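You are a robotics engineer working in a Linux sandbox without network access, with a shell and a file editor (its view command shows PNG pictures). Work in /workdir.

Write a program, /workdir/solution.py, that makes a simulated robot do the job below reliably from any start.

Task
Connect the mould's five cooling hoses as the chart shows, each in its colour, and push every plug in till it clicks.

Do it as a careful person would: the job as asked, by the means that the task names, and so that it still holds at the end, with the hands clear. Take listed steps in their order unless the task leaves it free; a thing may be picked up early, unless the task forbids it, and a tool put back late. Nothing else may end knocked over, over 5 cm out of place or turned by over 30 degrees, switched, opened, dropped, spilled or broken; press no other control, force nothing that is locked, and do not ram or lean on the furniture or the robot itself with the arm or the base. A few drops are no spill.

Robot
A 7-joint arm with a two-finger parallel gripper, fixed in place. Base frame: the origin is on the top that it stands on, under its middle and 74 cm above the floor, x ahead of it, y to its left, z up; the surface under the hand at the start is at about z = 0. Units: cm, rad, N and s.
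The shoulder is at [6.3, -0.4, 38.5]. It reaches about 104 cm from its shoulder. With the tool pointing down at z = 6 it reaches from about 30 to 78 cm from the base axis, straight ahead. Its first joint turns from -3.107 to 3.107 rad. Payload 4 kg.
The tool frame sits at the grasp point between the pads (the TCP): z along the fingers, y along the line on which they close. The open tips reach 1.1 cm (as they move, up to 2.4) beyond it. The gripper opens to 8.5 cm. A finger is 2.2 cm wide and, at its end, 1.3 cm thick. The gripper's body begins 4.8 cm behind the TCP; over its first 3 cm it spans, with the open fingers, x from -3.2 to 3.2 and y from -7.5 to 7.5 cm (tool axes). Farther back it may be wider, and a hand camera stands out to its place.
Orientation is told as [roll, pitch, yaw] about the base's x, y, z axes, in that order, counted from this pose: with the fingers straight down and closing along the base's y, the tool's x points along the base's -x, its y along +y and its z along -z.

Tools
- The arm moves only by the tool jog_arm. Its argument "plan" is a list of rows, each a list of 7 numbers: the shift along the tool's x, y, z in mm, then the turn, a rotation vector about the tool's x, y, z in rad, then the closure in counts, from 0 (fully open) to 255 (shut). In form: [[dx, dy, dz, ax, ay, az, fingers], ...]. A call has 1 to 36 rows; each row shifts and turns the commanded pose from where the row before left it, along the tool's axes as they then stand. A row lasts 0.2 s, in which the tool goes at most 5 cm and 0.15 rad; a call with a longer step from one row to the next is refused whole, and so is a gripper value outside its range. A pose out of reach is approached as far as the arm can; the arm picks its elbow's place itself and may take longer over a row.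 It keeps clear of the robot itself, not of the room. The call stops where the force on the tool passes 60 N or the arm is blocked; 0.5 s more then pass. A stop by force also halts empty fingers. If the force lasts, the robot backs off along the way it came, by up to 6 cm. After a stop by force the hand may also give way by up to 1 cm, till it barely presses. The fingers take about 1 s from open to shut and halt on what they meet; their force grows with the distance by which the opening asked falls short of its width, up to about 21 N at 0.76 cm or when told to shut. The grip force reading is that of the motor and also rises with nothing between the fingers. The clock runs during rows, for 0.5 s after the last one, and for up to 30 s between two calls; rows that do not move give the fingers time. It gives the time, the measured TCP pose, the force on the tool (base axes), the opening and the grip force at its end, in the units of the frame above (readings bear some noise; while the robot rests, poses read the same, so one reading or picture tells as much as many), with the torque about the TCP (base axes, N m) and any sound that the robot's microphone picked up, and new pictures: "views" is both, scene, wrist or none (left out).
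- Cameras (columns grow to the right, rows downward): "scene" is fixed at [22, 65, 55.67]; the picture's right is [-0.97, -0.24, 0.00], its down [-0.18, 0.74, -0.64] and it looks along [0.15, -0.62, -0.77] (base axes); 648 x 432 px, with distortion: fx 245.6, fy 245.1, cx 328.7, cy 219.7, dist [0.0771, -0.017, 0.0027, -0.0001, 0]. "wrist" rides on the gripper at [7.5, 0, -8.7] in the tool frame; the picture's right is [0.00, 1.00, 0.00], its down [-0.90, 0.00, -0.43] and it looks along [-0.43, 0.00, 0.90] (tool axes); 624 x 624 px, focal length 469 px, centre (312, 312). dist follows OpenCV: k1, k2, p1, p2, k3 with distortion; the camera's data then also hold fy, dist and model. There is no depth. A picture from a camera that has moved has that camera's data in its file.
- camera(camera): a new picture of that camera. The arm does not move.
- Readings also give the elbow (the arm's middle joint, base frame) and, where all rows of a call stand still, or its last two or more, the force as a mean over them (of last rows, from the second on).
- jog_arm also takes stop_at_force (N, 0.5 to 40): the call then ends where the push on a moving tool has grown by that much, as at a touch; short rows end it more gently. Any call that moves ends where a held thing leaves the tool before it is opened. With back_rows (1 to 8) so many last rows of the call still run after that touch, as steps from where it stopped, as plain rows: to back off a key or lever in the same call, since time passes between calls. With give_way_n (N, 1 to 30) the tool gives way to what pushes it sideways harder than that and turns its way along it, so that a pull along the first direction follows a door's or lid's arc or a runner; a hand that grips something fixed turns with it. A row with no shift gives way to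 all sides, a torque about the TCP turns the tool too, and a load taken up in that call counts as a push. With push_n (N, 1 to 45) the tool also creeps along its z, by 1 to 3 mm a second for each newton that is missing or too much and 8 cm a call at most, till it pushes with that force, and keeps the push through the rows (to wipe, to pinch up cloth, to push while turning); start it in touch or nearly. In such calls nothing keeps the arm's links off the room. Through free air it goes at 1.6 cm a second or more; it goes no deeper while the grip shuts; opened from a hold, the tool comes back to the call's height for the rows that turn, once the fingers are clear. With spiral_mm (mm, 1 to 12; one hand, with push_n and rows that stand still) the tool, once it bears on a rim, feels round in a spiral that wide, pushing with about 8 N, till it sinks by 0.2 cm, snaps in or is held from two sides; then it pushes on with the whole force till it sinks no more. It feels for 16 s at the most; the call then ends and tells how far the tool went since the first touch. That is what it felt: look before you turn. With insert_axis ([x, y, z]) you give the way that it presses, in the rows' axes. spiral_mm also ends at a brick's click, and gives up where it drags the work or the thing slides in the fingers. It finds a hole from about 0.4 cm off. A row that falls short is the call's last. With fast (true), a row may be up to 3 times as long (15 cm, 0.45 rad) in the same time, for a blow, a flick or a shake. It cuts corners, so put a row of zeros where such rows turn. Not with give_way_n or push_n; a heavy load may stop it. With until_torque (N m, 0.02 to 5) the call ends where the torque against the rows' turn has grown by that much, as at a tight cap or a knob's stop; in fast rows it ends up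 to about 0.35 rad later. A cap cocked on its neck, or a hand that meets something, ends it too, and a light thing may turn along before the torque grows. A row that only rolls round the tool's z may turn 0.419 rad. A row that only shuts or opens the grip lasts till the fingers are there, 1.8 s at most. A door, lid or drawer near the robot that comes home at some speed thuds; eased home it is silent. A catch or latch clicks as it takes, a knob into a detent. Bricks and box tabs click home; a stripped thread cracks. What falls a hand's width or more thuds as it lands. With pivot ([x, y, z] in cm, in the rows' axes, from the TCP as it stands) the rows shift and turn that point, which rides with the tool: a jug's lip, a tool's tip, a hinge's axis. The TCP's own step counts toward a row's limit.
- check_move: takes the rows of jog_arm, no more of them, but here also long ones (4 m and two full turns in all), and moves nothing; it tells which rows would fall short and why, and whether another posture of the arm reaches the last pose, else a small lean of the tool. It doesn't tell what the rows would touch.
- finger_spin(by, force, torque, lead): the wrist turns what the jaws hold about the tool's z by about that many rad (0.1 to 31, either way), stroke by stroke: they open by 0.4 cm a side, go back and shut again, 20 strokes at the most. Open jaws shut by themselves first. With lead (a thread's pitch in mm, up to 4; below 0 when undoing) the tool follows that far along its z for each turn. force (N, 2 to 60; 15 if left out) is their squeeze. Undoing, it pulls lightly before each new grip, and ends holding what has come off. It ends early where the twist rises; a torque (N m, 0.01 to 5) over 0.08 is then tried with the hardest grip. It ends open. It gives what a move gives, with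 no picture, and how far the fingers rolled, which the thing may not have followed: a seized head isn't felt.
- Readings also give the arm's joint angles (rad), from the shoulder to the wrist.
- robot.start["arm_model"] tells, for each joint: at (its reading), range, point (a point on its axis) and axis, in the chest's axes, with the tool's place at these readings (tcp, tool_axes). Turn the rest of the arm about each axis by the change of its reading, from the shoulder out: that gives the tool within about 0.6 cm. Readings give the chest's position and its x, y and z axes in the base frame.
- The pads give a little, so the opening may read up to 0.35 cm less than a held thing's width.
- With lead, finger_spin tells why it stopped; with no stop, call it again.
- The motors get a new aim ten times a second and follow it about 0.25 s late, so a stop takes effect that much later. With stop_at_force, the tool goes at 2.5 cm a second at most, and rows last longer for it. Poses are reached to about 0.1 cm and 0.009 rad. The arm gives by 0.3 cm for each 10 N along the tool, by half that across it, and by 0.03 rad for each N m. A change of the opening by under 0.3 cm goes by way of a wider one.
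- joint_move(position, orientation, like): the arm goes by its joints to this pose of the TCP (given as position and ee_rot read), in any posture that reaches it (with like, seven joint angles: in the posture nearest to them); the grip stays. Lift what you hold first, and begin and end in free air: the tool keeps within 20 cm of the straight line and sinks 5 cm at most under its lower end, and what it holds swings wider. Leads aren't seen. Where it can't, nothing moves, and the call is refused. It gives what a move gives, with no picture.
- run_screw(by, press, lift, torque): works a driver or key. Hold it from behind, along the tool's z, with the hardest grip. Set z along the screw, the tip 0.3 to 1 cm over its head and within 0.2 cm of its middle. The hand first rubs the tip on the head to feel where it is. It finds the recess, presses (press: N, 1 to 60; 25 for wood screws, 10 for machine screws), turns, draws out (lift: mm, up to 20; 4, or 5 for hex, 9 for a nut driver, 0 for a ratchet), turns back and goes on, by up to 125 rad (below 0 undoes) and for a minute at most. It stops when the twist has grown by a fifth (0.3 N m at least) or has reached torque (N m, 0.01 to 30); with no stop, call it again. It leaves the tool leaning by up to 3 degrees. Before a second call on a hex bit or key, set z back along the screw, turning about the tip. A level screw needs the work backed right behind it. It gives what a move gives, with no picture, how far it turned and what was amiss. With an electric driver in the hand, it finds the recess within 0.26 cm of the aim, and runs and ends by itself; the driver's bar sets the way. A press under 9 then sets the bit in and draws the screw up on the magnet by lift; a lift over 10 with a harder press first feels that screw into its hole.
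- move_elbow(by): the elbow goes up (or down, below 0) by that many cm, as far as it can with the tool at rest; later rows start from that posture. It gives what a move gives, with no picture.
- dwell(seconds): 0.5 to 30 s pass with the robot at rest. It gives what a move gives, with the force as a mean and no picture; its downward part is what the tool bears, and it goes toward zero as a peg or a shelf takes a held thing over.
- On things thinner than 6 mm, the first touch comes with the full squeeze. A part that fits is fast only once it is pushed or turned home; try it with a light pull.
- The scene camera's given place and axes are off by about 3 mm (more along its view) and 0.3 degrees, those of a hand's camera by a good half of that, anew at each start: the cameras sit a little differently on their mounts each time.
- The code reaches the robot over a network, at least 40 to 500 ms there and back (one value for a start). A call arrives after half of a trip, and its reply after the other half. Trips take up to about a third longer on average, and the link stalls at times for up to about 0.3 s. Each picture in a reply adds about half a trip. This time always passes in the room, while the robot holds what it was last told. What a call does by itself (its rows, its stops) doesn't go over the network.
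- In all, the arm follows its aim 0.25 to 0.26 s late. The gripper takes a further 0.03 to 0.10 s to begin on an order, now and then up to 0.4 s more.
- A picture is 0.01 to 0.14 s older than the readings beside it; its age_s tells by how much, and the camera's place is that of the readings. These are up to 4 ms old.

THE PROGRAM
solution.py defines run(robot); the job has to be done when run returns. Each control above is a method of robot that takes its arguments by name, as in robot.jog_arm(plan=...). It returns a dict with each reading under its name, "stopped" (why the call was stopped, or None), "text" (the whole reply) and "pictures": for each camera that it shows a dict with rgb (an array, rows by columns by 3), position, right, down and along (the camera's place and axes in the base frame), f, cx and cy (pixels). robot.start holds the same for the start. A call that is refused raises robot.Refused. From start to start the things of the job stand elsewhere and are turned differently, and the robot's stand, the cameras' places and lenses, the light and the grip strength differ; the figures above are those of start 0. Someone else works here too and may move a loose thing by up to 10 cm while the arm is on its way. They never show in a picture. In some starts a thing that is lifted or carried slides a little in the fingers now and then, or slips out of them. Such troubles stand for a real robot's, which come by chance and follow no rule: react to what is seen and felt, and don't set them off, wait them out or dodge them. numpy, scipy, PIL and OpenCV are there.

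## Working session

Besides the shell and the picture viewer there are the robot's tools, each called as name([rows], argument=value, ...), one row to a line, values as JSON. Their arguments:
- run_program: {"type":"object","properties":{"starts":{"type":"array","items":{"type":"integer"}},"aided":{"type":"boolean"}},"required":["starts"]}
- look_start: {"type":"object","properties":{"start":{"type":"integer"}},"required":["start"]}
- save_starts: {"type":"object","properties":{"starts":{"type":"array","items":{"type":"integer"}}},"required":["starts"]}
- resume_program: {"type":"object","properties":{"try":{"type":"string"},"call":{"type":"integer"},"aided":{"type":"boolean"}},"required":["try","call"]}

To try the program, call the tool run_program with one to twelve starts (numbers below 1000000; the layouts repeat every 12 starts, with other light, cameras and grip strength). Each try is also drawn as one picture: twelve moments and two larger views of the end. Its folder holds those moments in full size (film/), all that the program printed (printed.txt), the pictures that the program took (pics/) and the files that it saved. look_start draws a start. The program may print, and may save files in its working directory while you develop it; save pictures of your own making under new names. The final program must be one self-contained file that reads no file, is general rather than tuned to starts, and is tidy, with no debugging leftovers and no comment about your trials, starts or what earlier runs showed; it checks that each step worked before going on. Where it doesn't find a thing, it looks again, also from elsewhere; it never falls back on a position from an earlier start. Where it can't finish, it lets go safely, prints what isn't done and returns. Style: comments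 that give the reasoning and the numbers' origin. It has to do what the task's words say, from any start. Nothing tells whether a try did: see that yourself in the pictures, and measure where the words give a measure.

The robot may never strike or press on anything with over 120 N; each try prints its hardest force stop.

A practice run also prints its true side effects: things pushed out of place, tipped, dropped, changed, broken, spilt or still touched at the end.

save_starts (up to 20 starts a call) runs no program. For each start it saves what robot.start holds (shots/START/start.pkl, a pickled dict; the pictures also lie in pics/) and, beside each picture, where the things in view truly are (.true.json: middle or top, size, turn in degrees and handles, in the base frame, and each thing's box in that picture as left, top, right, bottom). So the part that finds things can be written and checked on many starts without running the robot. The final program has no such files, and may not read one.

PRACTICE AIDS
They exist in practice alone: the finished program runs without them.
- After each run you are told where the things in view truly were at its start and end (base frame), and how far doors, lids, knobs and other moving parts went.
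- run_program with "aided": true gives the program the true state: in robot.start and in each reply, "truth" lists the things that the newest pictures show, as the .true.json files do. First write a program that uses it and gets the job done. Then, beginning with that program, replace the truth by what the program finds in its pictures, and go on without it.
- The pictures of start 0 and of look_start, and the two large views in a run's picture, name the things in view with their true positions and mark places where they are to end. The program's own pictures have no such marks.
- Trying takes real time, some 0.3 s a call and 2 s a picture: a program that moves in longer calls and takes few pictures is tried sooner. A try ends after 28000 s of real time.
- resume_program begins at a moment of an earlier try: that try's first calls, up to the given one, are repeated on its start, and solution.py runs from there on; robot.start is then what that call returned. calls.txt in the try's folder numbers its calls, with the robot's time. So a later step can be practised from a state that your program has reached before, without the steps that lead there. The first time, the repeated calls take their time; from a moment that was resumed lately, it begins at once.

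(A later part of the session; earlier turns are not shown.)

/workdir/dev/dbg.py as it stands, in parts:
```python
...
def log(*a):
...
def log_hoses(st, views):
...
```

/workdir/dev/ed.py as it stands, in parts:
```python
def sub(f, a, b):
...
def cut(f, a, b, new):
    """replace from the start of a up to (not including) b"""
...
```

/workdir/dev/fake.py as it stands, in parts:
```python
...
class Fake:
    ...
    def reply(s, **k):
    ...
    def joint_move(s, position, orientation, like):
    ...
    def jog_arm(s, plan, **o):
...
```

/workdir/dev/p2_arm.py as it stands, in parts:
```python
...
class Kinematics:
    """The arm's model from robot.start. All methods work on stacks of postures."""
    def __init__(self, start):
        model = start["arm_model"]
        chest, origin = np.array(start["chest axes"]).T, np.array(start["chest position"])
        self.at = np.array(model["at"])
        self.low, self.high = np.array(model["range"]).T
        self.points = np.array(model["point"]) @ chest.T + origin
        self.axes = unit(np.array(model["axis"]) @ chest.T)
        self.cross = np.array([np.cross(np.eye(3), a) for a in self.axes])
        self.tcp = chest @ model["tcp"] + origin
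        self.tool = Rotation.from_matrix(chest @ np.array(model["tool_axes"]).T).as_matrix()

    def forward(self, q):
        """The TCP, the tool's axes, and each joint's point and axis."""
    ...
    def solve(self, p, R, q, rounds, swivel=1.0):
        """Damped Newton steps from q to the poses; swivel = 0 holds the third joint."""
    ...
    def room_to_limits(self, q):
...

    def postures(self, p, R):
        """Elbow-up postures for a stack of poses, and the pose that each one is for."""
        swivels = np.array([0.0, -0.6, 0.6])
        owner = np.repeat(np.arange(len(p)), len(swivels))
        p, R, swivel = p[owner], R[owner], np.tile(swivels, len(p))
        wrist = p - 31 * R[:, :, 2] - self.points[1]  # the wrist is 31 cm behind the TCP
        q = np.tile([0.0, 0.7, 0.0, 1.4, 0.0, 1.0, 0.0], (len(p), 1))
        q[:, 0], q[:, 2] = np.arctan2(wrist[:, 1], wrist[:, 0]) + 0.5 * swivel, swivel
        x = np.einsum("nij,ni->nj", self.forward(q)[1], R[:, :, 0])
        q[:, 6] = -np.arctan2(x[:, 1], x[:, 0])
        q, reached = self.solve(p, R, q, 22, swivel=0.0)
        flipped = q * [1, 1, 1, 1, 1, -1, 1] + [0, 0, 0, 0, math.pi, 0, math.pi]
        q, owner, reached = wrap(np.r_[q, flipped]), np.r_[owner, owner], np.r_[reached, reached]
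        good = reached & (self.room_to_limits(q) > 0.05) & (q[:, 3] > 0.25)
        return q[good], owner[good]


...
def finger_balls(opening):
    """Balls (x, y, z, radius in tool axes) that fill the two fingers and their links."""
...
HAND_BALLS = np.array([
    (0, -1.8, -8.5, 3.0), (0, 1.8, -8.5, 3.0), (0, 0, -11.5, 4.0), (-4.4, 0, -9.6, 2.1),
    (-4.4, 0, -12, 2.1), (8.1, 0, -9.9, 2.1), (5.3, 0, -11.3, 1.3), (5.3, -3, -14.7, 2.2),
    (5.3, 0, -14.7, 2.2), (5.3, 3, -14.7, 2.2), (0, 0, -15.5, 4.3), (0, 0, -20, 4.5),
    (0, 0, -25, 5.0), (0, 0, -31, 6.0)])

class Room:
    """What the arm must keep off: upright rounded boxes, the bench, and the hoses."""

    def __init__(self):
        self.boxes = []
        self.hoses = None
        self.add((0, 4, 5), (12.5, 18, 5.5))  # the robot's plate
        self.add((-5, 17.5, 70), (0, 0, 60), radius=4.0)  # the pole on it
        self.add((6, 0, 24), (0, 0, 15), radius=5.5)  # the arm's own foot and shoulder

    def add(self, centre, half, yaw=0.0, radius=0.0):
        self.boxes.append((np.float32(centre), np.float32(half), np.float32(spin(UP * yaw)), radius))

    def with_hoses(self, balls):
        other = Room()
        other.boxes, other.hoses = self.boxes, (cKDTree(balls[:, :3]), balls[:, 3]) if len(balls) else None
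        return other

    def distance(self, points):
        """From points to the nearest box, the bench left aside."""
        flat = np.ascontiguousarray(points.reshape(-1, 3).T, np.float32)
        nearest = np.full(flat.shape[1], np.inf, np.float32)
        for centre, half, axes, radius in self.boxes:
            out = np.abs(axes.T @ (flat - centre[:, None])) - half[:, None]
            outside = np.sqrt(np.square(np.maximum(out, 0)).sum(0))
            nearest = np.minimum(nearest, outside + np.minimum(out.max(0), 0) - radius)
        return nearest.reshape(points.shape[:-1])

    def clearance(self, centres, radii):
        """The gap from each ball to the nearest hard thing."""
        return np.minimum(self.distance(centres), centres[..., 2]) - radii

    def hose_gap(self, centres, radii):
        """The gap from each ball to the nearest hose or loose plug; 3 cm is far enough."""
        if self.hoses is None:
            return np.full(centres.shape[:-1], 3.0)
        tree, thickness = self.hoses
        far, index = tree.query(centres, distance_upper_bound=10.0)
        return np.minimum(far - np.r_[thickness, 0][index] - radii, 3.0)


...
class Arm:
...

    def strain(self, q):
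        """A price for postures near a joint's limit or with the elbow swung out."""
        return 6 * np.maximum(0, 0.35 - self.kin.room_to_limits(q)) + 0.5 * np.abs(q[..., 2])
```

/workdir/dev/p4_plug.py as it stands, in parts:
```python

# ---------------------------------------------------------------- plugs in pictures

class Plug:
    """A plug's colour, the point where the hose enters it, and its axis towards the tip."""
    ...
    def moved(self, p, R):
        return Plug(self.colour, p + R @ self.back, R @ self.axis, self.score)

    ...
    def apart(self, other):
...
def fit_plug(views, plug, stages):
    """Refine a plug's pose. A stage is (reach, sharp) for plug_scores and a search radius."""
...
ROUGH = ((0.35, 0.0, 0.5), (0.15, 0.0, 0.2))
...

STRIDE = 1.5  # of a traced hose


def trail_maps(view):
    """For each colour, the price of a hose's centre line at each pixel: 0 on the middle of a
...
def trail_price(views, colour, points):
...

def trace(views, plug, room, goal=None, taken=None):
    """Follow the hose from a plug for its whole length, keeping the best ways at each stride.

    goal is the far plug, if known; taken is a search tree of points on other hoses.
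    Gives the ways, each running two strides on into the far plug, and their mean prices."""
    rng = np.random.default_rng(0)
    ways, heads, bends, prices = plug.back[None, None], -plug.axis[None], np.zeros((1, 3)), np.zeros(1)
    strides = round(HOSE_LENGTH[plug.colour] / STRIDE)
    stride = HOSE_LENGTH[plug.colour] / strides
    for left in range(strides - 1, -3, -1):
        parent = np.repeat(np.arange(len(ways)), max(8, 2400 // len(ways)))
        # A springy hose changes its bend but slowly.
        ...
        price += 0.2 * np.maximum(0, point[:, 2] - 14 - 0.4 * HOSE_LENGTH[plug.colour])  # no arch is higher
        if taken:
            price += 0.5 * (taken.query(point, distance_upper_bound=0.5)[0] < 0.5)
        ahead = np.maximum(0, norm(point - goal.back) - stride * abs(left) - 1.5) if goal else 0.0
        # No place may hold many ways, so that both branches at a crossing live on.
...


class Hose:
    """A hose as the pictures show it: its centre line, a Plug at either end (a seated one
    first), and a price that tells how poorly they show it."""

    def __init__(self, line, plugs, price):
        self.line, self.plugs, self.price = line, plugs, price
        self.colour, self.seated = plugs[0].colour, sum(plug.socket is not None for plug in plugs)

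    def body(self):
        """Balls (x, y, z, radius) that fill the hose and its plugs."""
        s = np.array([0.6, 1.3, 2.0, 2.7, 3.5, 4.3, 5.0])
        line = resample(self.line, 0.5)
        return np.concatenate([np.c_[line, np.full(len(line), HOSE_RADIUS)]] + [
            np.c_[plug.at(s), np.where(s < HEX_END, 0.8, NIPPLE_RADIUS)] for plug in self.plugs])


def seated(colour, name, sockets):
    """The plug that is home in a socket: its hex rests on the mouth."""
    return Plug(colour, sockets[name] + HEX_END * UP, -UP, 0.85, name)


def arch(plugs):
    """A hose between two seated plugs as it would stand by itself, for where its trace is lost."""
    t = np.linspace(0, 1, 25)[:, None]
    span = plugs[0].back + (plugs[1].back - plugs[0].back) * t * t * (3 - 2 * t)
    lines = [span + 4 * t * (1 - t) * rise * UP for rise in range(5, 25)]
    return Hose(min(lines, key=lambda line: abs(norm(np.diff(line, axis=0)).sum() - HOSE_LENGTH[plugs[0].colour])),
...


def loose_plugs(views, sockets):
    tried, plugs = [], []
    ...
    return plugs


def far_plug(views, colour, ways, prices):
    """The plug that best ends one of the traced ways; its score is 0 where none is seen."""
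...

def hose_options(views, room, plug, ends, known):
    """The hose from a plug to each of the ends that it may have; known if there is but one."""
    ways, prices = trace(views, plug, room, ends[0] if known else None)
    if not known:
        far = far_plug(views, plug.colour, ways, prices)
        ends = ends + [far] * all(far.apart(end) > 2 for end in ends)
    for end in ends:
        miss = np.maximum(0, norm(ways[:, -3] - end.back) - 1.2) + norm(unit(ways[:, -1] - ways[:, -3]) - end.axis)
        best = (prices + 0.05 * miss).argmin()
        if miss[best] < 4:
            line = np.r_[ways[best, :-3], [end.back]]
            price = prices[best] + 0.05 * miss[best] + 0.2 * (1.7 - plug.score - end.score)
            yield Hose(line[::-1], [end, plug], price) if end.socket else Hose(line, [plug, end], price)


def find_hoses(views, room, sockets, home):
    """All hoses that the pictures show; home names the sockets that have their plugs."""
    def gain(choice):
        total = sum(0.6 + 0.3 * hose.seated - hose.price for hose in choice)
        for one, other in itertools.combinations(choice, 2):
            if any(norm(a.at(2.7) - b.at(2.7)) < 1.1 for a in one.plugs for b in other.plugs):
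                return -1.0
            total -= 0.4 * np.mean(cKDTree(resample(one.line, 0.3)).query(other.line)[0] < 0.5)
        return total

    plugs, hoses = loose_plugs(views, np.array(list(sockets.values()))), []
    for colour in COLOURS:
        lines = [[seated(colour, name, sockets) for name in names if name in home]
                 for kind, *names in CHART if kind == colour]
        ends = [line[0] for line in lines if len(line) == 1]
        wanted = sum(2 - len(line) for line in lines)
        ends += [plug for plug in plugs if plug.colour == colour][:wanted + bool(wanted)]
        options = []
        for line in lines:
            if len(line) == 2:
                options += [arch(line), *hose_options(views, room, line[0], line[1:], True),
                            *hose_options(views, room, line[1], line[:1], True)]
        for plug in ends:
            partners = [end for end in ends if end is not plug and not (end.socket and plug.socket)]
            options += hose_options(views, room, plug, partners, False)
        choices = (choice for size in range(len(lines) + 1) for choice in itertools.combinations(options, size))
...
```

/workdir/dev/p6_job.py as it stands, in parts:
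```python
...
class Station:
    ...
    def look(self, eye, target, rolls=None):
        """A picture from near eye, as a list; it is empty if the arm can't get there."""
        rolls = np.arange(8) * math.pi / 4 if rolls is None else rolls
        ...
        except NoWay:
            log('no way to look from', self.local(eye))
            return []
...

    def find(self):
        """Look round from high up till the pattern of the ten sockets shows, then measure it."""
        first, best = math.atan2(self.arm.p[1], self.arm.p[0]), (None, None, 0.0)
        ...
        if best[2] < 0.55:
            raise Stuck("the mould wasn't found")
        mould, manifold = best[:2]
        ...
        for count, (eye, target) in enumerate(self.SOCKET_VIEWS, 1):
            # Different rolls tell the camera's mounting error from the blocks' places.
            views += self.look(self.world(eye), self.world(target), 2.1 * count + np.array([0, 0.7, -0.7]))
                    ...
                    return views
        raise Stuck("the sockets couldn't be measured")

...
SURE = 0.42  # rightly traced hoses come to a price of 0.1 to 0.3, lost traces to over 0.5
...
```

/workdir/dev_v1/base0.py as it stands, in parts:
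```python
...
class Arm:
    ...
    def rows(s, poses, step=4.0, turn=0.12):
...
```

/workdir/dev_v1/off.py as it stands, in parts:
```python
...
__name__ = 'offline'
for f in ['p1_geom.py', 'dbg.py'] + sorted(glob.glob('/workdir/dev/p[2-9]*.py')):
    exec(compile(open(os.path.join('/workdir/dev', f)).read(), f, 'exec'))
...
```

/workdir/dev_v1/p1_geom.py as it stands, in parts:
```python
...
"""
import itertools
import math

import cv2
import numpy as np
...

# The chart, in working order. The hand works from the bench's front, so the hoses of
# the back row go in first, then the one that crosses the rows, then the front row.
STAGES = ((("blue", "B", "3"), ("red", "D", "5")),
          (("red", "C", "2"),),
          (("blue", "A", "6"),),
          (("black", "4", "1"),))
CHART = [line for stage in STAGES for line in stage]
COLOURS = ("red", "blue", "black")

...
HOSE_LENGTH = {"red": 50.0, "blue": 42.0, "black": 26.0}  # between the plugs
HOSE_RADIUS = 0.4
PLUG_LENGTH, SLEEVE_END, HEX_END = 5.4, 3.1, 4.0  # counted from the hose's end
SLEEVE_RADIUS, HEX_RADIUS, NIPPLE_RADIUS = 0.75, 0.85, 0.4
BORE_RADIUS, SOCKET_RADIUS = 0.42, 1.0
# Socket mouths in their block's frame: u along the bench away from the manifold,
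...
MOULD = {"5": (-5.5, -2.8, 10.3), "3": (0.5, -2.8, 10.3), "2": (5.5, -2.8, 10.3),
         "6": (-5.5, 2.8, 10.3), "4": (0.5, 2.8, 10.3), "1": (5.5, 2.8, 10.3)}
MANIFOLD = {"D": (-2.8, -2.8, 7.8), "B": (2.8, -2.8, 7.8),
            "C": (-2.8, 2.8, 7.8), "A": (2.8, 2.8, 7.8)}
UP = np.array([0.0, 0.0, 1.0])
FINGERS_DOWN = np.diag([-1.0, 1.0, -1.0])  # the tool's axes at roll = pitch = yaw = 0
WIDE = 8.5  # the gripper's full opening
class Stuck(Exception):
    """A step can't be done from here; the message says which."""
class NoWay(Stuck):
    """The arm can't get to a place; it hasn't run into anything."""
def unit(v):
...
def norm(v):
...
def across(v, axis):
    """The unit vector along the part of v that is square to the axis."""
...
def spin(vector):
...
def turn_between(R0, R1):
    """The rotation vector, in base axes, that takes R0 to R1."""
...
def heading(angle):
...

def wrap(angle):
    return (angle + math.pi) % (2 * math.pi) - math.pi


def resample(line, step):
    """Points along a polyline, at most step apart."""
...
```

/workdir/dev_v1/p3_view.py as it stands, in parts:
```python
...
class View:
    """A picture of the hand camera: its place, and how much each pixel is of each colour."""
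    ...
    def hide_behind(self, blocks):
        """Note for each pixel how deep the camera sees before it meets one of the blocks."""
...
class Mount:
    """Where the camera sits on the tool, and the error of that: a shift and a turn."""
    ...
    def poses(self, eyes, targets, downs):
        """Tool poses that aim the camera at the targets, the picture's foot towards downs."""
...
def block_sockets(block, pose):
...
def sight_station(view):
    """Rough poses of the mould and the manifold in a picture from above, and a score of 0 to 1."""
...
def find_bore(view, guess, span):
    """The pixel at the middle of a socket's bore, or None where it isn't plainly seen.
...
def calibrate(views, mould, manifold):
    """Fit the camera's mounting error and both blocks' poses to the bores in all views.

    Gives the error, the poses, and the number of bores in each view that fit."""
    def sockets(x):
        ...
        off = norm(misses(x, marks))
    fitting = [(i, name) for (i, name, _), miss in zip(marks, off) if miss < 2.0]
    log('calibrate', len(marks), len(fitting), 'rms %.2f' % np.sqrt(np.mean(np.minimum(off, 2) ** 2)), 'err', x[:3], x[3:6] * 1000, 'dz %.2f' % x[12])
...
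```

```bash
cd /workdir/dev; cat ed.py; python3 - <<'EOF'
from ed import *
sub('p1_geom.py', 'import itertools\nimport math\n', 'import itertools\nimport math\nfrom collections import namedtuple\n')
cut('p1_geom.py', '# The chart, in working order.', 'COLOURS =', '''# The chart, in working order. The hand works from the bench's front, so the hoses of
# the back row go in first, then the one that crosses the rows, then the front row.
STAGES = ((("blue", "B", "3"), ("red", "D", "5")),
          (("red", "C", "2"),),
          (("blue", "A", "6"), ("black", "4", "1")))
CHART = [line for stage in STAGES for line in stage]
''')
sub('p1_geom.py', '''HOSE_RADIUS = 0.4
''', '''HOSE_RADIUS = 0.4
# With one plug seated, the other comes to rest this far from it, and dips by this angle.
TAIL = {"red": (40.0, 0.0), "blue": (31.0, 0.4), "black": (15.0, 1.5)}
''')
sub('p1_geom.py', '''def wrap(angle):''', '''def bearing(v):
    return np.arctan2(v[..., 1], v[..., 0])


def wrap(angle):''')
s = open('p2_arm.py').read()
head = s[:s.index('class Room:')]
head = head.replace('''        self.tool = Rotation.from_matrix(chest @ np.array(model["tool_axes"]).T).as_matrix()
''', '''        self.tool = Rotation.from_matrix(chest @ np.array(model["tool_axes"]).T).as_matrix()
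        self.refused = []  # postures that the robot wouldn't go to
''').replace('''    def postures(self, p, R):''', '''    def strain(self, q):
        """A price for postures near a joint's limit or with the elbow swung out."""
        return 6 * np.maximum(0, 0.35 - self.room_to_limits(q)) + 0.5 * np.abs(q[..., 2])

    def slide(self, q, p, R):
        """The postures at three steps of the straight ways from q to the poses, and which
        of these ways stay in reach."""
        q = np.broadcast_to(q, (len(p), 7))
        p0, R0 = self.forward(q)[:2]
        turn, steps, good = turn_between(R0, R), [], True
        for t in (1 / 3, 2 / 3, 1.0):
            q, reached = self.solve(p0 + t * (p - p0), spin(t * turn) @ R0, q, 6)
            good = good & reached & (self.room_to_limits(q) > 0.08) & (q[:, 3] > 0.2)
            steps.append(q)
        return np.stack(steps, 1), good

    def postures(self, p, R):''').replace('np.arctan2(wrist[:, 1], wrist[:, 0])', 'bearing(wrist)').replace('''        x = np.einsum("nij,ni->nj", self.forward(q)[1], R[:, :, 0])
        q[:, 6] = -np.arctan2(x[:, 1], x[:, 0])
''', '''        q[:, 6] = -bearing(np.einsum("nij,ni->nj", self.forward(q)[1], R[:, :, 0]))
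''')
open('p2_arm.py', 'w').write(head + '''class Room:
    """What the arm must keep off: upright rounded boxes, the bench, and the hoses."""

    def __init__(self, boxes=(), hoses=()):
        self.boxes = list(boxes)
        self.hoses = (cKDTree(hoses[:, :3]), hoses[:, 3]) if len(hoses) else None

    def add(self, centre, half, yaw=0.0, radius=0.0):
        self.boxes.append((np.float32(centre), np.float32(half), np.float32(spin(UP * yaw)), radius))

    def distance(self, points):
        """From points to the nearest box, the bench left aside."""
        flat = np.ascontiguousarray(points.reshape(-1, 3).T, np.float32)
        nearest = np.full(flat.shape[1], np.inf, np.float32)
        for centre, half, axes, radius in self.boxes:
            out = np.abs(axes.T @ (flat - centre[:, None])) - half[:, None]
            outside = np.sqrt(np.square(np.maximum(out, 0)).sum(0))
            nearest = np.minimum(nearest, outside + np.minimum(out.max(0), 0) - radius)
        return nearest.reshape(points.shape[:-1])

    def clearance(self, centres, radii):
        """The gap from each ball to the nearest hard thing."""
        return np.minimum(self.distance(centres), centres[..., 2]) - radii

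    def hose_gap(self, centres, radii):
        """The gap from each ball to the nearest hose or loose plug; 3 cm is far enough."""
        if self.hoses is None:
            return np.full(centres.shape[:-1], 3.0)
        tree, thickness = self.hoses
        far, index = tree.query(centres, distance_upper_bound=10.0)
        return np.minimum(far - np.r_[thickness, 0][index] - radii, 3.0)


def robot_room():
    """The parts of the robot that stand still."""
    room = Room()
    room.add((0, 4, 5), (12.5, 18, 5.5))  # its plate
    room.add((6, 0, 24), (0, 0, 15), radius=5.5)  # the arm's foot and shoulder
    room.add((-5, 17.5, 70), (0, 0, 60), radius=4.0)  # the pole on the plate
    room.add((-5, 17.5, 100), (0, 0, 35), radius=9.5)  # high up, the robot keeps this far from it
    return room


def place(balls, p, R):
    """The centres of balls that ride on the tool, at a stack of poses."""
    return p[..., None, :] + balls[:, :3] @ np.swapaxes(R, -1, -2)


Pose = namedtuple("Pose", "p R q")  # the TCP, the tool's axes and the joint angles
Route = namedtuple("Route", "price path index")  # index tells to which of the goals it leads
# The point that a held hose leads to, how far from there it lets the hand go, and how much
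# it is drawn that way rather than hanging down.
Tether = namedtuple("Tether", "point reach draw")
WAYS_OUT = np.r_[[UP], [heading(turn) * math.cos(rise) + UP * math.sin(rise)
                        for rise in (0.15, 0.7, 1.15) for turn in np.radians(np.arange(0, 360, 30))]]


class Planner:
    """Finds clear ways through a room for the hand at an opening, and for a plug in it.

    front is the direction in which there is room for detours."""

    def __init__(self, kin, room, front, opening, held=None, tether=None):
        self.kin, self.room, self.held, self.tether = kin, room, held, tether
        self.hand = self.balls = np.r_[finger_balls(opening), HAND_BALLS]
        if held:
            self.balls = np.r_[self.hand, np.c_[held.at(np.array([0.5, 2.5, 4.7])), [0.8] * 3]]
        self.bows = np.array([(0, 0, 0), (0, 0, 8), (0, 0, 18), (0, 0, 30), (0, 12, 4), (12, 8, 10),
                              (-12, 8, 10)]) @ np.array([np.cross(front, UP), front, UP])

    def gaps(self, q):
        """For postures, the least gap to hard things and the least gap to hoses."""
        p, R, joints, _ = self.kin.forward(q)
        shoulder, elbow, wrist = (joints[..., i, None, :] for i in (1, 3, 5))
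        upper = shoulder + (elbow - shoulder) * np.array([[0.5], [0.75], [1.0]])
        fore = elbow + (wrist - elbow) * np.array([[0.25], [0.5], [0.75]])
        centres = np.concatenate([place(self.balls, p, R), upper, fore], -2)
        radii = np.r_[self.balls[:, 3], 5.5, 5.5, 7.0, 6.0, 6.0, 6.0]
        soft = self.room.hose_gap(centres[..., :len(self.hand), :], self.hand[:, 3])
        return self.room.clearance(centres, radii).min(-1), soft.min(-1)

    def way_out(self, q, length, liked):
        """The clearest straight shift near the liked direction and the posture at its end, or None."""
        p, R = self.kin.forward(q)[:2]
        steps, good = self.kin.slide(q, p + length * WAYS_OUT, R)
        hard, soft = self.gaps(steps)
        good &= hard.min(1) > min(0.5, self.gaps(q)[0] - 0.2)
        merit = np.minimum(hard, 2).sum(1) + 0.4 * np.minimum(soft, 1.5).sum(1) + 4 * WAYS_OUT @ unit(liked)
        best = np.where(good, merit, -np.inf).argmax()
        return (length * WAYS_OUT[best], steps[best, -1]) if good[best] else None

    def bands(self, start, goals, bows, knots=13):
        """Smooth joint paths on which the TCP bows out of the straight line by a vector."""
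        t = np.linspace(0, 1, knots)[:, None]
        q = start + (goals - start)[:, None] * t
        p0, p1 = self.kin.forward(start)[0], self.kin.forward(goals)[0][:, None]
        way = p0 + (p1 - p0) * (t * t * (3 - 2 * t)) + bows[:, None] * np.sin(math.pi * t) ** 0.8
        for k in range(10):
            if k < 7:
                q[:, 1:-1] = (q[:, :-2] + 2 * q[:, 1:-1] + q[:, 2:]) / 4
            p, _, points, axes = self.kin.forward(q[:, 1:-1])
            J = np.cross(axes, p[..., None, :] - points)
            miss = (way[:, 1:-1] - p)[..., None]
            step = (J @ np.linalg.solve(np.swapaxes(J, -1, -2) @ J + 30 * np.eye(3), miss))[..., 0]
            q[:, 1:-1] = np.clip(q[:, 1:-1] + step, self.kin.low + 0.08, self.kin.high - 0.08)
        between = (q[:, :-1] + q[:, 1:]) / 2
        return np.insert(q, np.arange(1, knots), between, axis=1)

    def path_prices(self, paths):
        """Joint travel plus a price for brushing hoses; infinite near anything hard."""
        hard, soft = self.gaps(paths)
        # 2 cm to spare, but for the ends, which may lie closer to something.
        slope = 0.4 * np.arange(paths.shape[1])
        clear = hard >= np.minimum(2.0, np.minimum(hard[:, :1] + slope, hard[:, -1:] + slope[::-1]) - 0.8)
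        for posture in self.kin.refused:
            clear[:, 2:] &= norm(paths[:, 2:] - posture) > 0.3
        price = 0.6 * norm(np.diff(paths, axis=1)).sum(1) + 0.35 * np.maximum(0, 1.5 - soft[:, 1:-1]).sum(1)
        if self.tether:
            p, R = self.kin.forward(paths)[:2]
            away = self.tether.point - p
            price += 0.4 * np.maximum(0, norm(away) - self.tether.reach).sum(1)
            if self.held:
                price += 0.02 * np.maximum(0, p[..., 2] - 24).sum(1)  # that would lift the tail
                # The hose's bearing round the plug: at half a turn it would wind round the hand.
                pull = np.einsum("...ij,...i->...j", R, self.tether.draw * unit(away * [1, 1, 0]) - 0.7 * UP)
                wound = np.unwrap(np.arctan2(pull[..., 1], pull @ across(UP, self.held.axis)), axis=1)
                price += 0.3 * np.maximum(0, np.abs(wound) - 2.3).sum(1)
        return np.where(clear.all(1), price, np.inf)

    def plan(self, start, goals, prices):
        """The cheapest clear Route to one of the goal postures, or None."""
        least, best = 0.6 * norm(goals - start) + prices, None
        order = np.argsort(least)
        for first in range(0, min(len(order), 24), 4):
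            if best and best.price < least[order[first]] + 2:
                break
            index = np.repeat(order[first:first + 4], len(self.bows))
            paths = self.bands(start, goals[index], np.resize(self.bows, (len(index), 3)))
            total = self.path_prices(paths) + prices[index]
            if total.min() < (best.price if best else np.inf):
                best = Route(total.min(), paths[total.argmin()], index[total.argmin()])
        return best

    def route(self, start, p, R, prices=0.0, near=None):
        """The Route to the handiest of a stack of poses, or None; near is a posture to keep close to."""
        if near is None:
            goals, owner = self.kin.postures(p, R)
        else:
            steps, good = self.kin.slide(near, p, R)
            goals, owner = steps[good, -1], np.flatnonzero(good)
        if not len(goals):
            return None
        hard, soft = self.gaps(goals)
        price = (prices + np.zeros(len(p)))[owner] + self.kin.strain(goals) + np.maximum(0, 2 - soft)
        clear = (hard > 1.5) & (soft > 1.5) if near is None else hard > 0.5
        route = self.plan(start, goals[clear], price[clear])
        return route and route._replace(index=owner[clear][route.index])


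class Arm:
    """Moves the robot and keeps its latest readings."""

    def __init__(self, robot):
        self.robot = robot
        self.kin = Kinematics(robot.start)
        self.closure = 0
        self.read(robot.start)

    def read(self, reply):
        self.p = np.array(reply["position"], float)
        self.R = Rotation.from_euler("xyz", reply["ee_rot"]).as_matrix() @ FINGERS_DOWN
        self.q = np.array(reply["joint angles"], float)
        self.opening = reply["opening"]
        self.heard = str(reply.get("heard", ""))
        self.stopped = reply["stopped"]
        log_reply(self, reply)

    # Short straight moves, by jog_arm.

    def rows_to(self, p, R, step):
        turn = self.R.T @ turn_between(self.R, R)
        count = min(30, max(1, math.ceil(max(norm(p - self.p) / step, norm(turn) / 0.1))))
        return [[*(10 * (self.R @ spin(turn * i / count)).T @ (p - self.p) / count),
                 *(turn / count), self.closure] for i in range(count)]

    def jog(self, rows, **options):
        self.read(self.robot.jog_arm(plan=[[float(v) for v in row] for row in rows], **options))

    def still(self, count):
        return [[0, 0, 0, 0, 0, 0, self.closure]] * count

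    def line(self, p, R=None, step=2.0, rest=0, **options):
        """Straight to a pose, step cm a row, then stand still for some rows."""
        self.jog(self.rows_to(p, self.R if R is None else R, step) + self.still(rest), **options)

    def nudge(self, shift, **options):
        """Make up for what a move fell short by."""
        self.line(self.p + shift, rest=1, **options)

    def fingers(self, opening):
        self.closure = int(round(np.clip(255 * (1 - opening / 8.55), 0, 255)))
        self.jog(self.still(1))

    # Long moves, planned in joint space and run by joint_move.

    def follow(self, path):
        """Run a path in as few joint moves as keep within 1.5 cm of it."""
        marks = np.array([(0, 0, 2), (8, 0, -10), (0, 0, -31)], float)  # fingertips, camera, wrist
        p, R = self.kin.forward(path)[:2]
        planned = place(marks, p, R)
        here, reach = 0, len(path)
        while here < len(path) - 1:
            for there in range(min(len(path) - 1, here + reach), here, -1):
                straight = np.linspace(path[here], path[there], 2 * (there - here) + 1)
                swept = place(marks, *self.kin.forward(straight)[:2])
                if norm(swept[:, None] - planned[here:there + 1]).max(-1).min(0).max() < 1.5:
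                    break
            angles = Rotation.from_matrix(R[there] @ FINGERS_DOWN).as_euler("xyz")
            try:
                self.read(self.robot.joint_move(position=p[there].tolist(), orientation=angles.tolist(),
                                                like=path[there].tolist()))
            except self.robot.Refused as why:
                log('joint_move refused', here, there, path[there], str(why)[:150])
                if there == here + 1:
                    self.kin.refused.append(path[there])
                    raise NoWay("the arm refused a move") from None
                reach = (there - here) // 2
                continue
            if self.stopped:
                raise Stuck(f"the arm was stopped: {self.stopped}")
            here, reach = there, len(path)

    def travel(self, find):
        """Follow the Route that find gives for the present posture; another, if one is refused."""
        for _ in range(4):
            route = find(self.q)
            if route is None:
                break
            try:
                self.follow(route.path)
                return route
            except NoWay:
                continue
        raise NoWay("there is no clear way for the arm")
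''')
EOF
```

```text
def sub(f, a, b):
    s = open(f).read(); assert s.count(a) == 1, (f, a[:60], s.count(a)); open(f, 'w').write(s.replace(a, b))
def cut(f, a, b, new):
    """replace from the start of a up to (not including) b"""
    s = open(f).read(); assert s.count(a) == 1, (f, a[:60], s.count(a)); i = s.index(a); j = s.index(b, i + 1) if b else len(s); open(f, 'w').write(s[:i] + new + s[j:])
```

```bash
cd /workdir/dev; python3 - <<'EOF'
from ed import *
cut('p2_arm.py', "        # 2 cm to spare, but for the ends", "        if self.tether:", '''        # 2.5 cm to spare is wanted and half of it needed, but the ends may lie closer to something.
        slope = 0.4 * np.arange(paths.shape[1])
        short = np.minimum(2.5, np.minimum(hard[:, :1] + slope, hard[:, -1:] + slope[::-1])) - hard
        clear = (short < 1.25) & (hard > np.minimum(0.4, hard[:, :1] - 0.1))
        for posture in self.kin.refused:
            clear[:, 2:] &= norm(paths[:, 2:] - posture) > 0.3
        price = 0.6 * norm(np.diff(paths, axis=1)).sum(1) + 0.5 * np.maximum(0, short).sum(1)
        price += 0.35 * np.maximum(0, 1.5 - soft[:, 1:-1]).sum(1)
''')
sub('p4_plug.py', "def trace(views, plug, room, goal=None, taken=None):", "def trace(views, plug, room, goal=None):")
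sub('p4_plug.py', '''    goal is the far plug, if known; taken is a search tree of points on other hoses.
    Gives the ways, each running two strides on into the far plug, and their mean prices."""''', '''    goal is the far plug, if known. Gives the ways, each running two strides on into the
    far plug, and their mean prices."""''')
sub('p4_plug.py', '''        if taken:
            price += 0.5 * (taken.query(point, distance_upper_bound=0.5)[0] < 0.5)
''', '')
sub('p4_plug.py', "STRIDE = 1.5  # of a traced hose\n", "STRIDE = 1.5  # of a traced hose\nSURE = 0.42  # a hose that is plain in the pictures comes to a price of 0.1 to 0.3, a lost one to over 0.5\n")
cut('p4_plug.py', 'class Hose:', 'def seated(', '''class Hose:
    """A hose as the pictures show it: its centre line, a Plug at either end (a seated one
    first), a price that tells how poorly they show it, and the share of it that they bear out."""

    def __init__(self, line, plugs, price, shown=1.0):
        self.line, self.plugs, self.price, self.shown = line, plugs, price, shown
        self.colour, self.seated = plugs[0].colour, sum(plug.socket is not None for plug in plugs)
        self.plain = price < SURE and min(plug.score for plug in plugs) > 0.45

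    def moved(self, p, R):
        return Hose(self.line @ R.T + p, [plug.moved(p, R) for plug in self.plugs], self.price)

    def spine(self):
        """Points about a stride apart from sleeve to sleeve, as many for all hoses of a colour."""
        line = resample(np.r_[[self.plugs[0].at(2.2)], self.line, [self.plugs[1].at(2.2)]], 0.1)
        return line[np.linspace(0, len(line) - 1, round(HOSE_LENGTH[self.colour] / STRIDE) + 4).astype(int)]

    def body(self):
        """Balls (x, y, z, radius) that fill the hose and its plugs."""
        s = np.array([0.6, 1.3, 2.0, 2.7, 3.5, 4.3, 5.0])
        line = resample(self.line, 0.5)
        return np.concatenate([np.c_[line, np.full(len(line), HOSE_RADIUS)]] + [
            np.c_[plug.at(s), np.where(s < HEX_END, 0.8, NIPPLE_RADIUS)] for plug in self.plugs])


''')
sub('p4_plug.py', "return Plug(self.colour, p + R @ self.back, R @ self.axis, self.score)", "return Plug(self.colour, p + R @ self.back, R @ self.axis, self.score, self.socket)")
cut('p4_plug.py', 'def arch(', 'def loose_plugs(', '''def curve(plugs, bulge):
    """A hose that leaves both plugs in line with them, as a Bezier curve; bulge sets its length."""
    t = np.linspace(0, 1, 25)[:, None]
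    a, b, c, d = plugs[0].back, plugs[0].at(-bulge), plugs[1].at(-bulge), plugs[1].back
    return (1 - t) ** 3 * a + 3 * t * (1 - t) * ((1 - t) * b + t * c) + t ** 3 * d


def guessed(plugs):
    """The hose between two plugs as it would run by itself."""
    length = HOSE_LENGTH[plugs[0].colour]
    lines = [curve(plugs, bulge) for bulge in np.linspace(0.1, 0.8, 22) * length]
    return Hose(min(lines, key=lambda line: abs(norm(np.diff(line, axis=0)).sum() - length)), plugs, 0.5)


def drooping(plug, way):
    """The hose from a seated plug as it would come to rest towards a level direction."""
    span, dip = TAIL[plug.colour]
    back = plug.back * [1, 1, 0] + span * way + (0.8 + 5 * math.sin(dip)) * UP
    return guessed([plug, Plug(plug.colour, back, way * math.cos(dip) - UP * math.sin(dip))])


''')
cut('p4_plug.py', 'def hose_options(', None, '''def hose_options(views, room, plug, ends, known):
    """The hose from a plug to each of the ends that it may have; known if there is but one."""
    ways, prices = trace(views, plug, room, ends[0] if known else None)
    if not known:
        far = far_plug(views, plug.colour, ways, prices)
        ends = ends + [far] * all(far.apart(end) > 2 for end in ends)
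    for end in ends:
        miss = np.maximum(0, norm(ways[:, -3] - end.back) - 1.2) + norm(unit(ways[:, -1] - ways[:, -3]) - end.axis)
        best = (prices + 0.05 * miss).argmin()
        if miss[best] < 4:
            line = np.r_[ways[best, :-3], [end.back]]
            price = prices[best] + 0.05 * miss[best] + 0.2 * (1.7 - plug.score - end.score)
            shown = np.cumsum(0.45 - trail_price(views, plug.colour, line)).argmax() / (len(line) - 1)
            yield Hose(line[::-1], [end, plug], price) if end.socket else Hose(line, [plug, end], price, shown)


def seen_again(views, hose):
    """A hose of the last look, priced by the new pictures; a fresh trace is to be preferred."""
    plugs = [plug if plug.socket else fit_plug(views, plug, ROUGH[1:]) for plug in hose.plugs]
    price = trail_price(views, hose.colour, hose.line).mean() + 0.2 * (1.7 - sum(plug.score for plug in plugs)) + 0.12
    return Hose(hose.line, plugs, min(price, 0.48) if hose.seated == 2 else price)


def find_hoses(views, room, sockets, home, before):
    """All hoses that the pictures show; home names the sockets that have their plugs."""
    def gain(choice):
        total = sum(0.6 + 0.3 * hose.seated - hose.price for hose in choice)
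        for one, other in itertools.combinations(choice, 2):
            if any(norm(a.at(2.7) - b.at(2.7)) < 1.1 for a in one.plugs for b in other.plugs):
                return -1.0
            total -= 0.4 * np.mean(cKDTree(resample(one.line, 0.3)).query(other.line)[0] < 0.5)
        return total

    def names(plugs):
        return {plug.socket for plug in plugs if plug.socket}

    plugs, hoses = loose_plugs(views, np.array(list(sockets.values()))), []
    for colour in COLOURS:
        lines = [[seated(colour, name, sockets) for name in line[1:] if name in home]
                 for line in CHART if line[0] == colour]
        ends = [line[0] for line in lines if len(line) == 1]
        wanted = sum(2 - len(line) for line in lines)
        ends += [plug for plug in plugs if plug.colour == colour][:wanted + bool(wanted)]
        options = [seen_again(views, hose) for hose in before if hose.colour == colour
                   and (hose.plain or hose.seated == 2) and names(hose.plugs) in map(names, lines)]
        for line in lines:
            if len(line) == 2:
                options += [guessed(line), *hose_options(views, room, line[0], line[1:], True),
                            *hose_options(views, room, line[1], line[:1], True)]
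        for plug in ends:
            partners = [end for end in ends if end is not plug and not (end.socket and plug.socket)]
            options += hose_options(views, room, plug, partners, False)
        choices = (choice for size in range(len(lines) + 1) for choice in itertools.combinations(options, size))
        # No more hoses can lie loose than the chart has lines not yet begun.
        hoses += max((choice for choice in choices if sum(not hose.seated for hose in choice) <= lines.count([])), key=gain)
    return hoses
''')
EOF
cat > p6_station.py <<'EOF'


# ---------------------------------------------------------------- the station

class Station:
    """The mould and the manifold, found and measured, and the hoses round them as last seen."""

    # Camera places and what they aim at, in the mould's frame: two from the front and two from
    # above. The hoses run along u, so it is this difference that tells their height.
    VIEWS = (((-26, 33, 44), (-20, 8, 6)), ((-27, 3, 55), (-22, 11, 4)),
             ((5, 3, 55), (2, 11, 4)), ((5, 33, 44), (0, 8, 6)))
    MORE_VIEWS = (((22, 16, 48), (14, 6, 4)), ((-10, -10, 54), (-8, -4, 6)), ((-36, 20, 56), (-34, 8, 4)))
    # The bores show dark, and so can be measured, from 15 to 35 degrees off their axis.
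    SOCKET_VIEWS = (((0, 17, 38), (-3, 0, 10)), ((-14, 3, 41), (-12, 0, 9)), ((-21, 16, 36), (-22, 0, 8)),
                    ((12, 8, 40), (0, 0, 10)), ((-32, 10, 38), (-22, 0, 8)))

    def __init__(self, arm):
        self.arm = arm
        self.mount = Mount(arm, arm.robot.start["pictures"]["wrist"])
        self.fixed = robot_room()
        self.blocks = Room()  # the big things among those, which hide what lies behind them
        self.origin, self.axes, self.yaw = np.zeros(3), np.eye(3), 0.0
        self.sockets, self.hoses = {}, []
        self.home = set()  # the sockets whose plugs have clicked in
        self.edge = 0.0  # the bench is known to reach this far to the front

    def world(self, uvz):
        return self.origin + np.asarray(uvz, float) @ self.axes.T

    def local(self, points):
        return (points - self.origin) @ self.axes

    def room(self, without=None, near=None):
        """The room with the hoses in it, but for one of them or its part near a point."""
        bodies = [np.zeros((0, 4))]
        for hose in self.hoses:
            body = hose.body()
            if hose is not without:
                bodies.append(body)
            elif near is not None:
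                bodies.append(body[norm(body[:, :3] - near) > 8])
        room = Room(self.fixed.boxes, np.concatenate(bodies))
        for name in self.home:
            room.add(self.sockets[name] + 2 * UP, (0, 0, 1.3), radius=HEX_RADIUS)
        return room

    def planner(self, opening, without=None, held=None, tether=None):
        return Planner(self.arm.kin, self.room(without), self.axes[:, 1], opening, held, tether)

    def picture(self, fingers_hide=True):
        picture = self.arm.robot.camera(camera="wrist")["pictures"]["wrist"]
        view = View(picture, self.mount, self.arm.opening if fingers_hide else None)
        view.hide_behind(self.blocks.boxes)
        return view

    def look(self, eye, target, rolls=None):
        """A picture from near eye, as a list; it is empty if the arm can't get there."""
        outward = unit(eye * [1, 1, 0])
        shifts = np.array([0 * UP, 7 * outward, -7 * outward, -14 * outward, 8 * unit(eye - target)])
        rolls = np.arange(8) * math.pi / 4 if rolls is None else rolls
        shift, roll = np.repeat(shifts, len(rolls), 0), np.tile(rolls, len(shifts))
        p, R = self.mount.poses(eye + shift, target, heading(self.yaw + roll))
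        planner = self.planner(WIDE)
        try:
            self.arm.travel(lambda start: planner.route(start, p, R, 0.2 * norm(shift)))
        except NoWay:
            log('no way to look from', self.local(eye))
            return []
        # Wide open, the fingers leave most of the picture free. Only up here can they catch no hose.
        if self.arm.opening < WIDE - 0.5:
            self.arm.fingers(WIDE)
        return [self.picture()]

    def sweep(self, places):
        nearest = min(places, places[::-1], key=lambda order: norm(self.world(order[0][0]) - self.arm.p))
        return [view for eye, target in nearest for view in self.look(self.world(eye), self.world(target))]

    def find(self):
        """Look round from high up till the pattern of the ten sockets shows, then measure it."""
        first, best = bearing(self.arm.p), (None, None, 0.0)
        for turn, radius in ((0, 45), (-0.45, 55), (0.45, 55), (0, 65), (-0.9, 50), (0.9, 50), (-1.4, 50), (1.4, 50)):
            for view in self.look(45 * heading(first + turn) + 68 * UP, radius * heading(first + turn)):
                best = max(best, sight_station(view), key=lambda sighting: sighting[2])
            if best[2] > 0.8:
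                break
        if best[2] < 0.55:
            raise Stuck("the mould wasn't found")
        mould, manifold = best[:2]
        self.furnish(mould, manifold)
        views = self.sweep(self.VIEWS)
        for count, (eye, target) in enumerate(self.SOCKET_VIEWS, 1):
            # Different rolls tell the camera's mounting error from the blocks' places.
            views += self.look(self.world(eye), self.world(target), 2.1 * count + np.array([0, 0.7, -0.7]))
            if count >= 3:
                self.mount.error, *poses, self.sockets, fitting = calibrate(views, mould, manifold)
                if all(sum(name in block for name in fitting) >= 6 for block in (MOULD, MANIFOLD)):
                    self.furnish(*poses)
                    return views
        raise Stuck("the sockets couldn't be measured")

    def furnish(self, mould, manifold):
        """Put the blocks into the room. Their sizes are measured with the hand camera."""
        self.origin, self.yaw, self.axes = np.r_[mould[:2], 0], mould[2], spin(UP * mould[2])
        room = self.fixed = robot_room()
        room.add(self.world((0.7, 0, 4.15)), (11.7, 5.6, 4.15), self.yaw)
        room.add(np.r_[manifold[:2], 2.9], (5.6, 5.0, 2.9), manifold[2])
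        self.blocks = Room(room.boxes[:1] + room.boxes[-2:])
        for u in (-9.9, 11.3):
            room.add(self.world((u, 0, 4.2)), (1.1, 6.6, 4.2), self.yaw)  # the end plates
        room.add(self.world((-11.5, 0, 4.2)), (0.6, 3, 3), self.yaw)  # the locating ring
        room.add(self.world((-2.5, 5.9, 5.5)), (3.5, 0.4, 1.2), self.yaw)  # the latch
        room.add(np.r_[manifold[:2], 0.4], (7.5, 5.6, 0.4), manifold[2])  # the manifold's foot
        for at in {**block_sockets(MOULD, mould), **block_sockets(MANIFOLD, manifold)}.values():
            room.add(at - 2 * UP, (0.4, 0.4, 1.4), self.yaw, radius=0.6)
        # The chart, 42 cm wide and 27 high, stands loose somewhere behind the mould.
        room.add(self.world((15, -25, 14)), (30, 18, 15), self.yaw)
        room.add(self.world((0, -60, 50)), (150, 17, 60), self.yaw)  # the wall

    def due(self):
        """The hoses that may come next, each with its empty sockets: one that is begun comes first."""
        begun = [line for line in CHART if len(self.home.intersection(line)) == 1]
        stages = ([line for line in stage if self.home.isdisjoint(line)] for stage in STAGES)
        return [(hose, [name for name in names if name not in self.home])
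                for colour, *names in begun or next(filter(None, stages), []) for hose in self.hoses
                if hose.colour == colour and hose.seated < 2
                and self.home.intersection(names) == {hose.plugs[0].socket} - {None}]

    def survey(self, views=None, widely=False):
        """Trace all hoses: from more places if one is missing, from nearer if the next isn't plain."""
        views, before = views or self.sweep(self.VIEWS), self.hoses
        if not widely:
            self.read(views, before)
        if widely or len(self.hoses) < len(CHART):
            views += self.sweep(self.MORE_VIEWS)
            self.read(views, before)
        # From either side, a plug shows against the bench rather than against the dark mould.
        for ways in (((-1, 0.5, 1.2), (1, 0.5, 1.2)), ((0, 1, 1), (0, -0.2, 1))):
            hoses = [hose for hose, _ in self.due()]
            if not hoses or any(hose.plain for hose in hoses):
                break
            hose = min(hoses, key=lambda hose: hose.price)
            spot = hose.line[min(len(hose.line) - 1, round(hose.shown * len(hose.line)) + 3)]
            for way in unit(ways) @ self.axes.T:
                views += self.look(spot + 34 * way, spot)
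            self.read(views, before)

    def read(self, views, before):
        """Find the hoses in pictures, and check that no socket has lost its plug."""
        for name in sorted(self.home):
            if sum(find_bore(view, self.sockets[name], 0.3) is not None for view in views) >= 2:
                print(f"Socket {name} is empty again.")
                self.home.remove(name)
        for view in views:
            view.hide_behind(self.blocks.boxes)
            trail_maps(view)
        self.hoses = find_hoses(views, self.blocks, self.sockets, self.home, before)
        self.edge = max([self.edge] + [v for hose in self.hoses if hose.plain
                                       for _, v, z in self.local(hose.line) if abs(z) < 1])
        log_hoses(self, views)

    def astray(self, hose):
        """Whether a hose's free part lies over or behind the blocks, whose fronts are at v = 5 to 6."""
        return self.local(hose.spine()[-6 * hose.seated:])[:, 1].min() < 3
EOF
sed -i 's/fitting = \[(i, name) for (i, name, _), miss in zip(marks, off) if miss < 2.0\]/fitting = [name for (_, name, _), miss in zip(marks, off) if miss < 2.0]/; /calibrate.marks = marks/d; s/Gives the error, the poses, and the number of bores in each view that fit\./Gives the error, the poses, the sockets, and the name of each sighted bore that fits./' p3_view.py; git -C /workdir status 2>/dev/null | head -1; rm p6_job.py
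```

```text
(no output)
```

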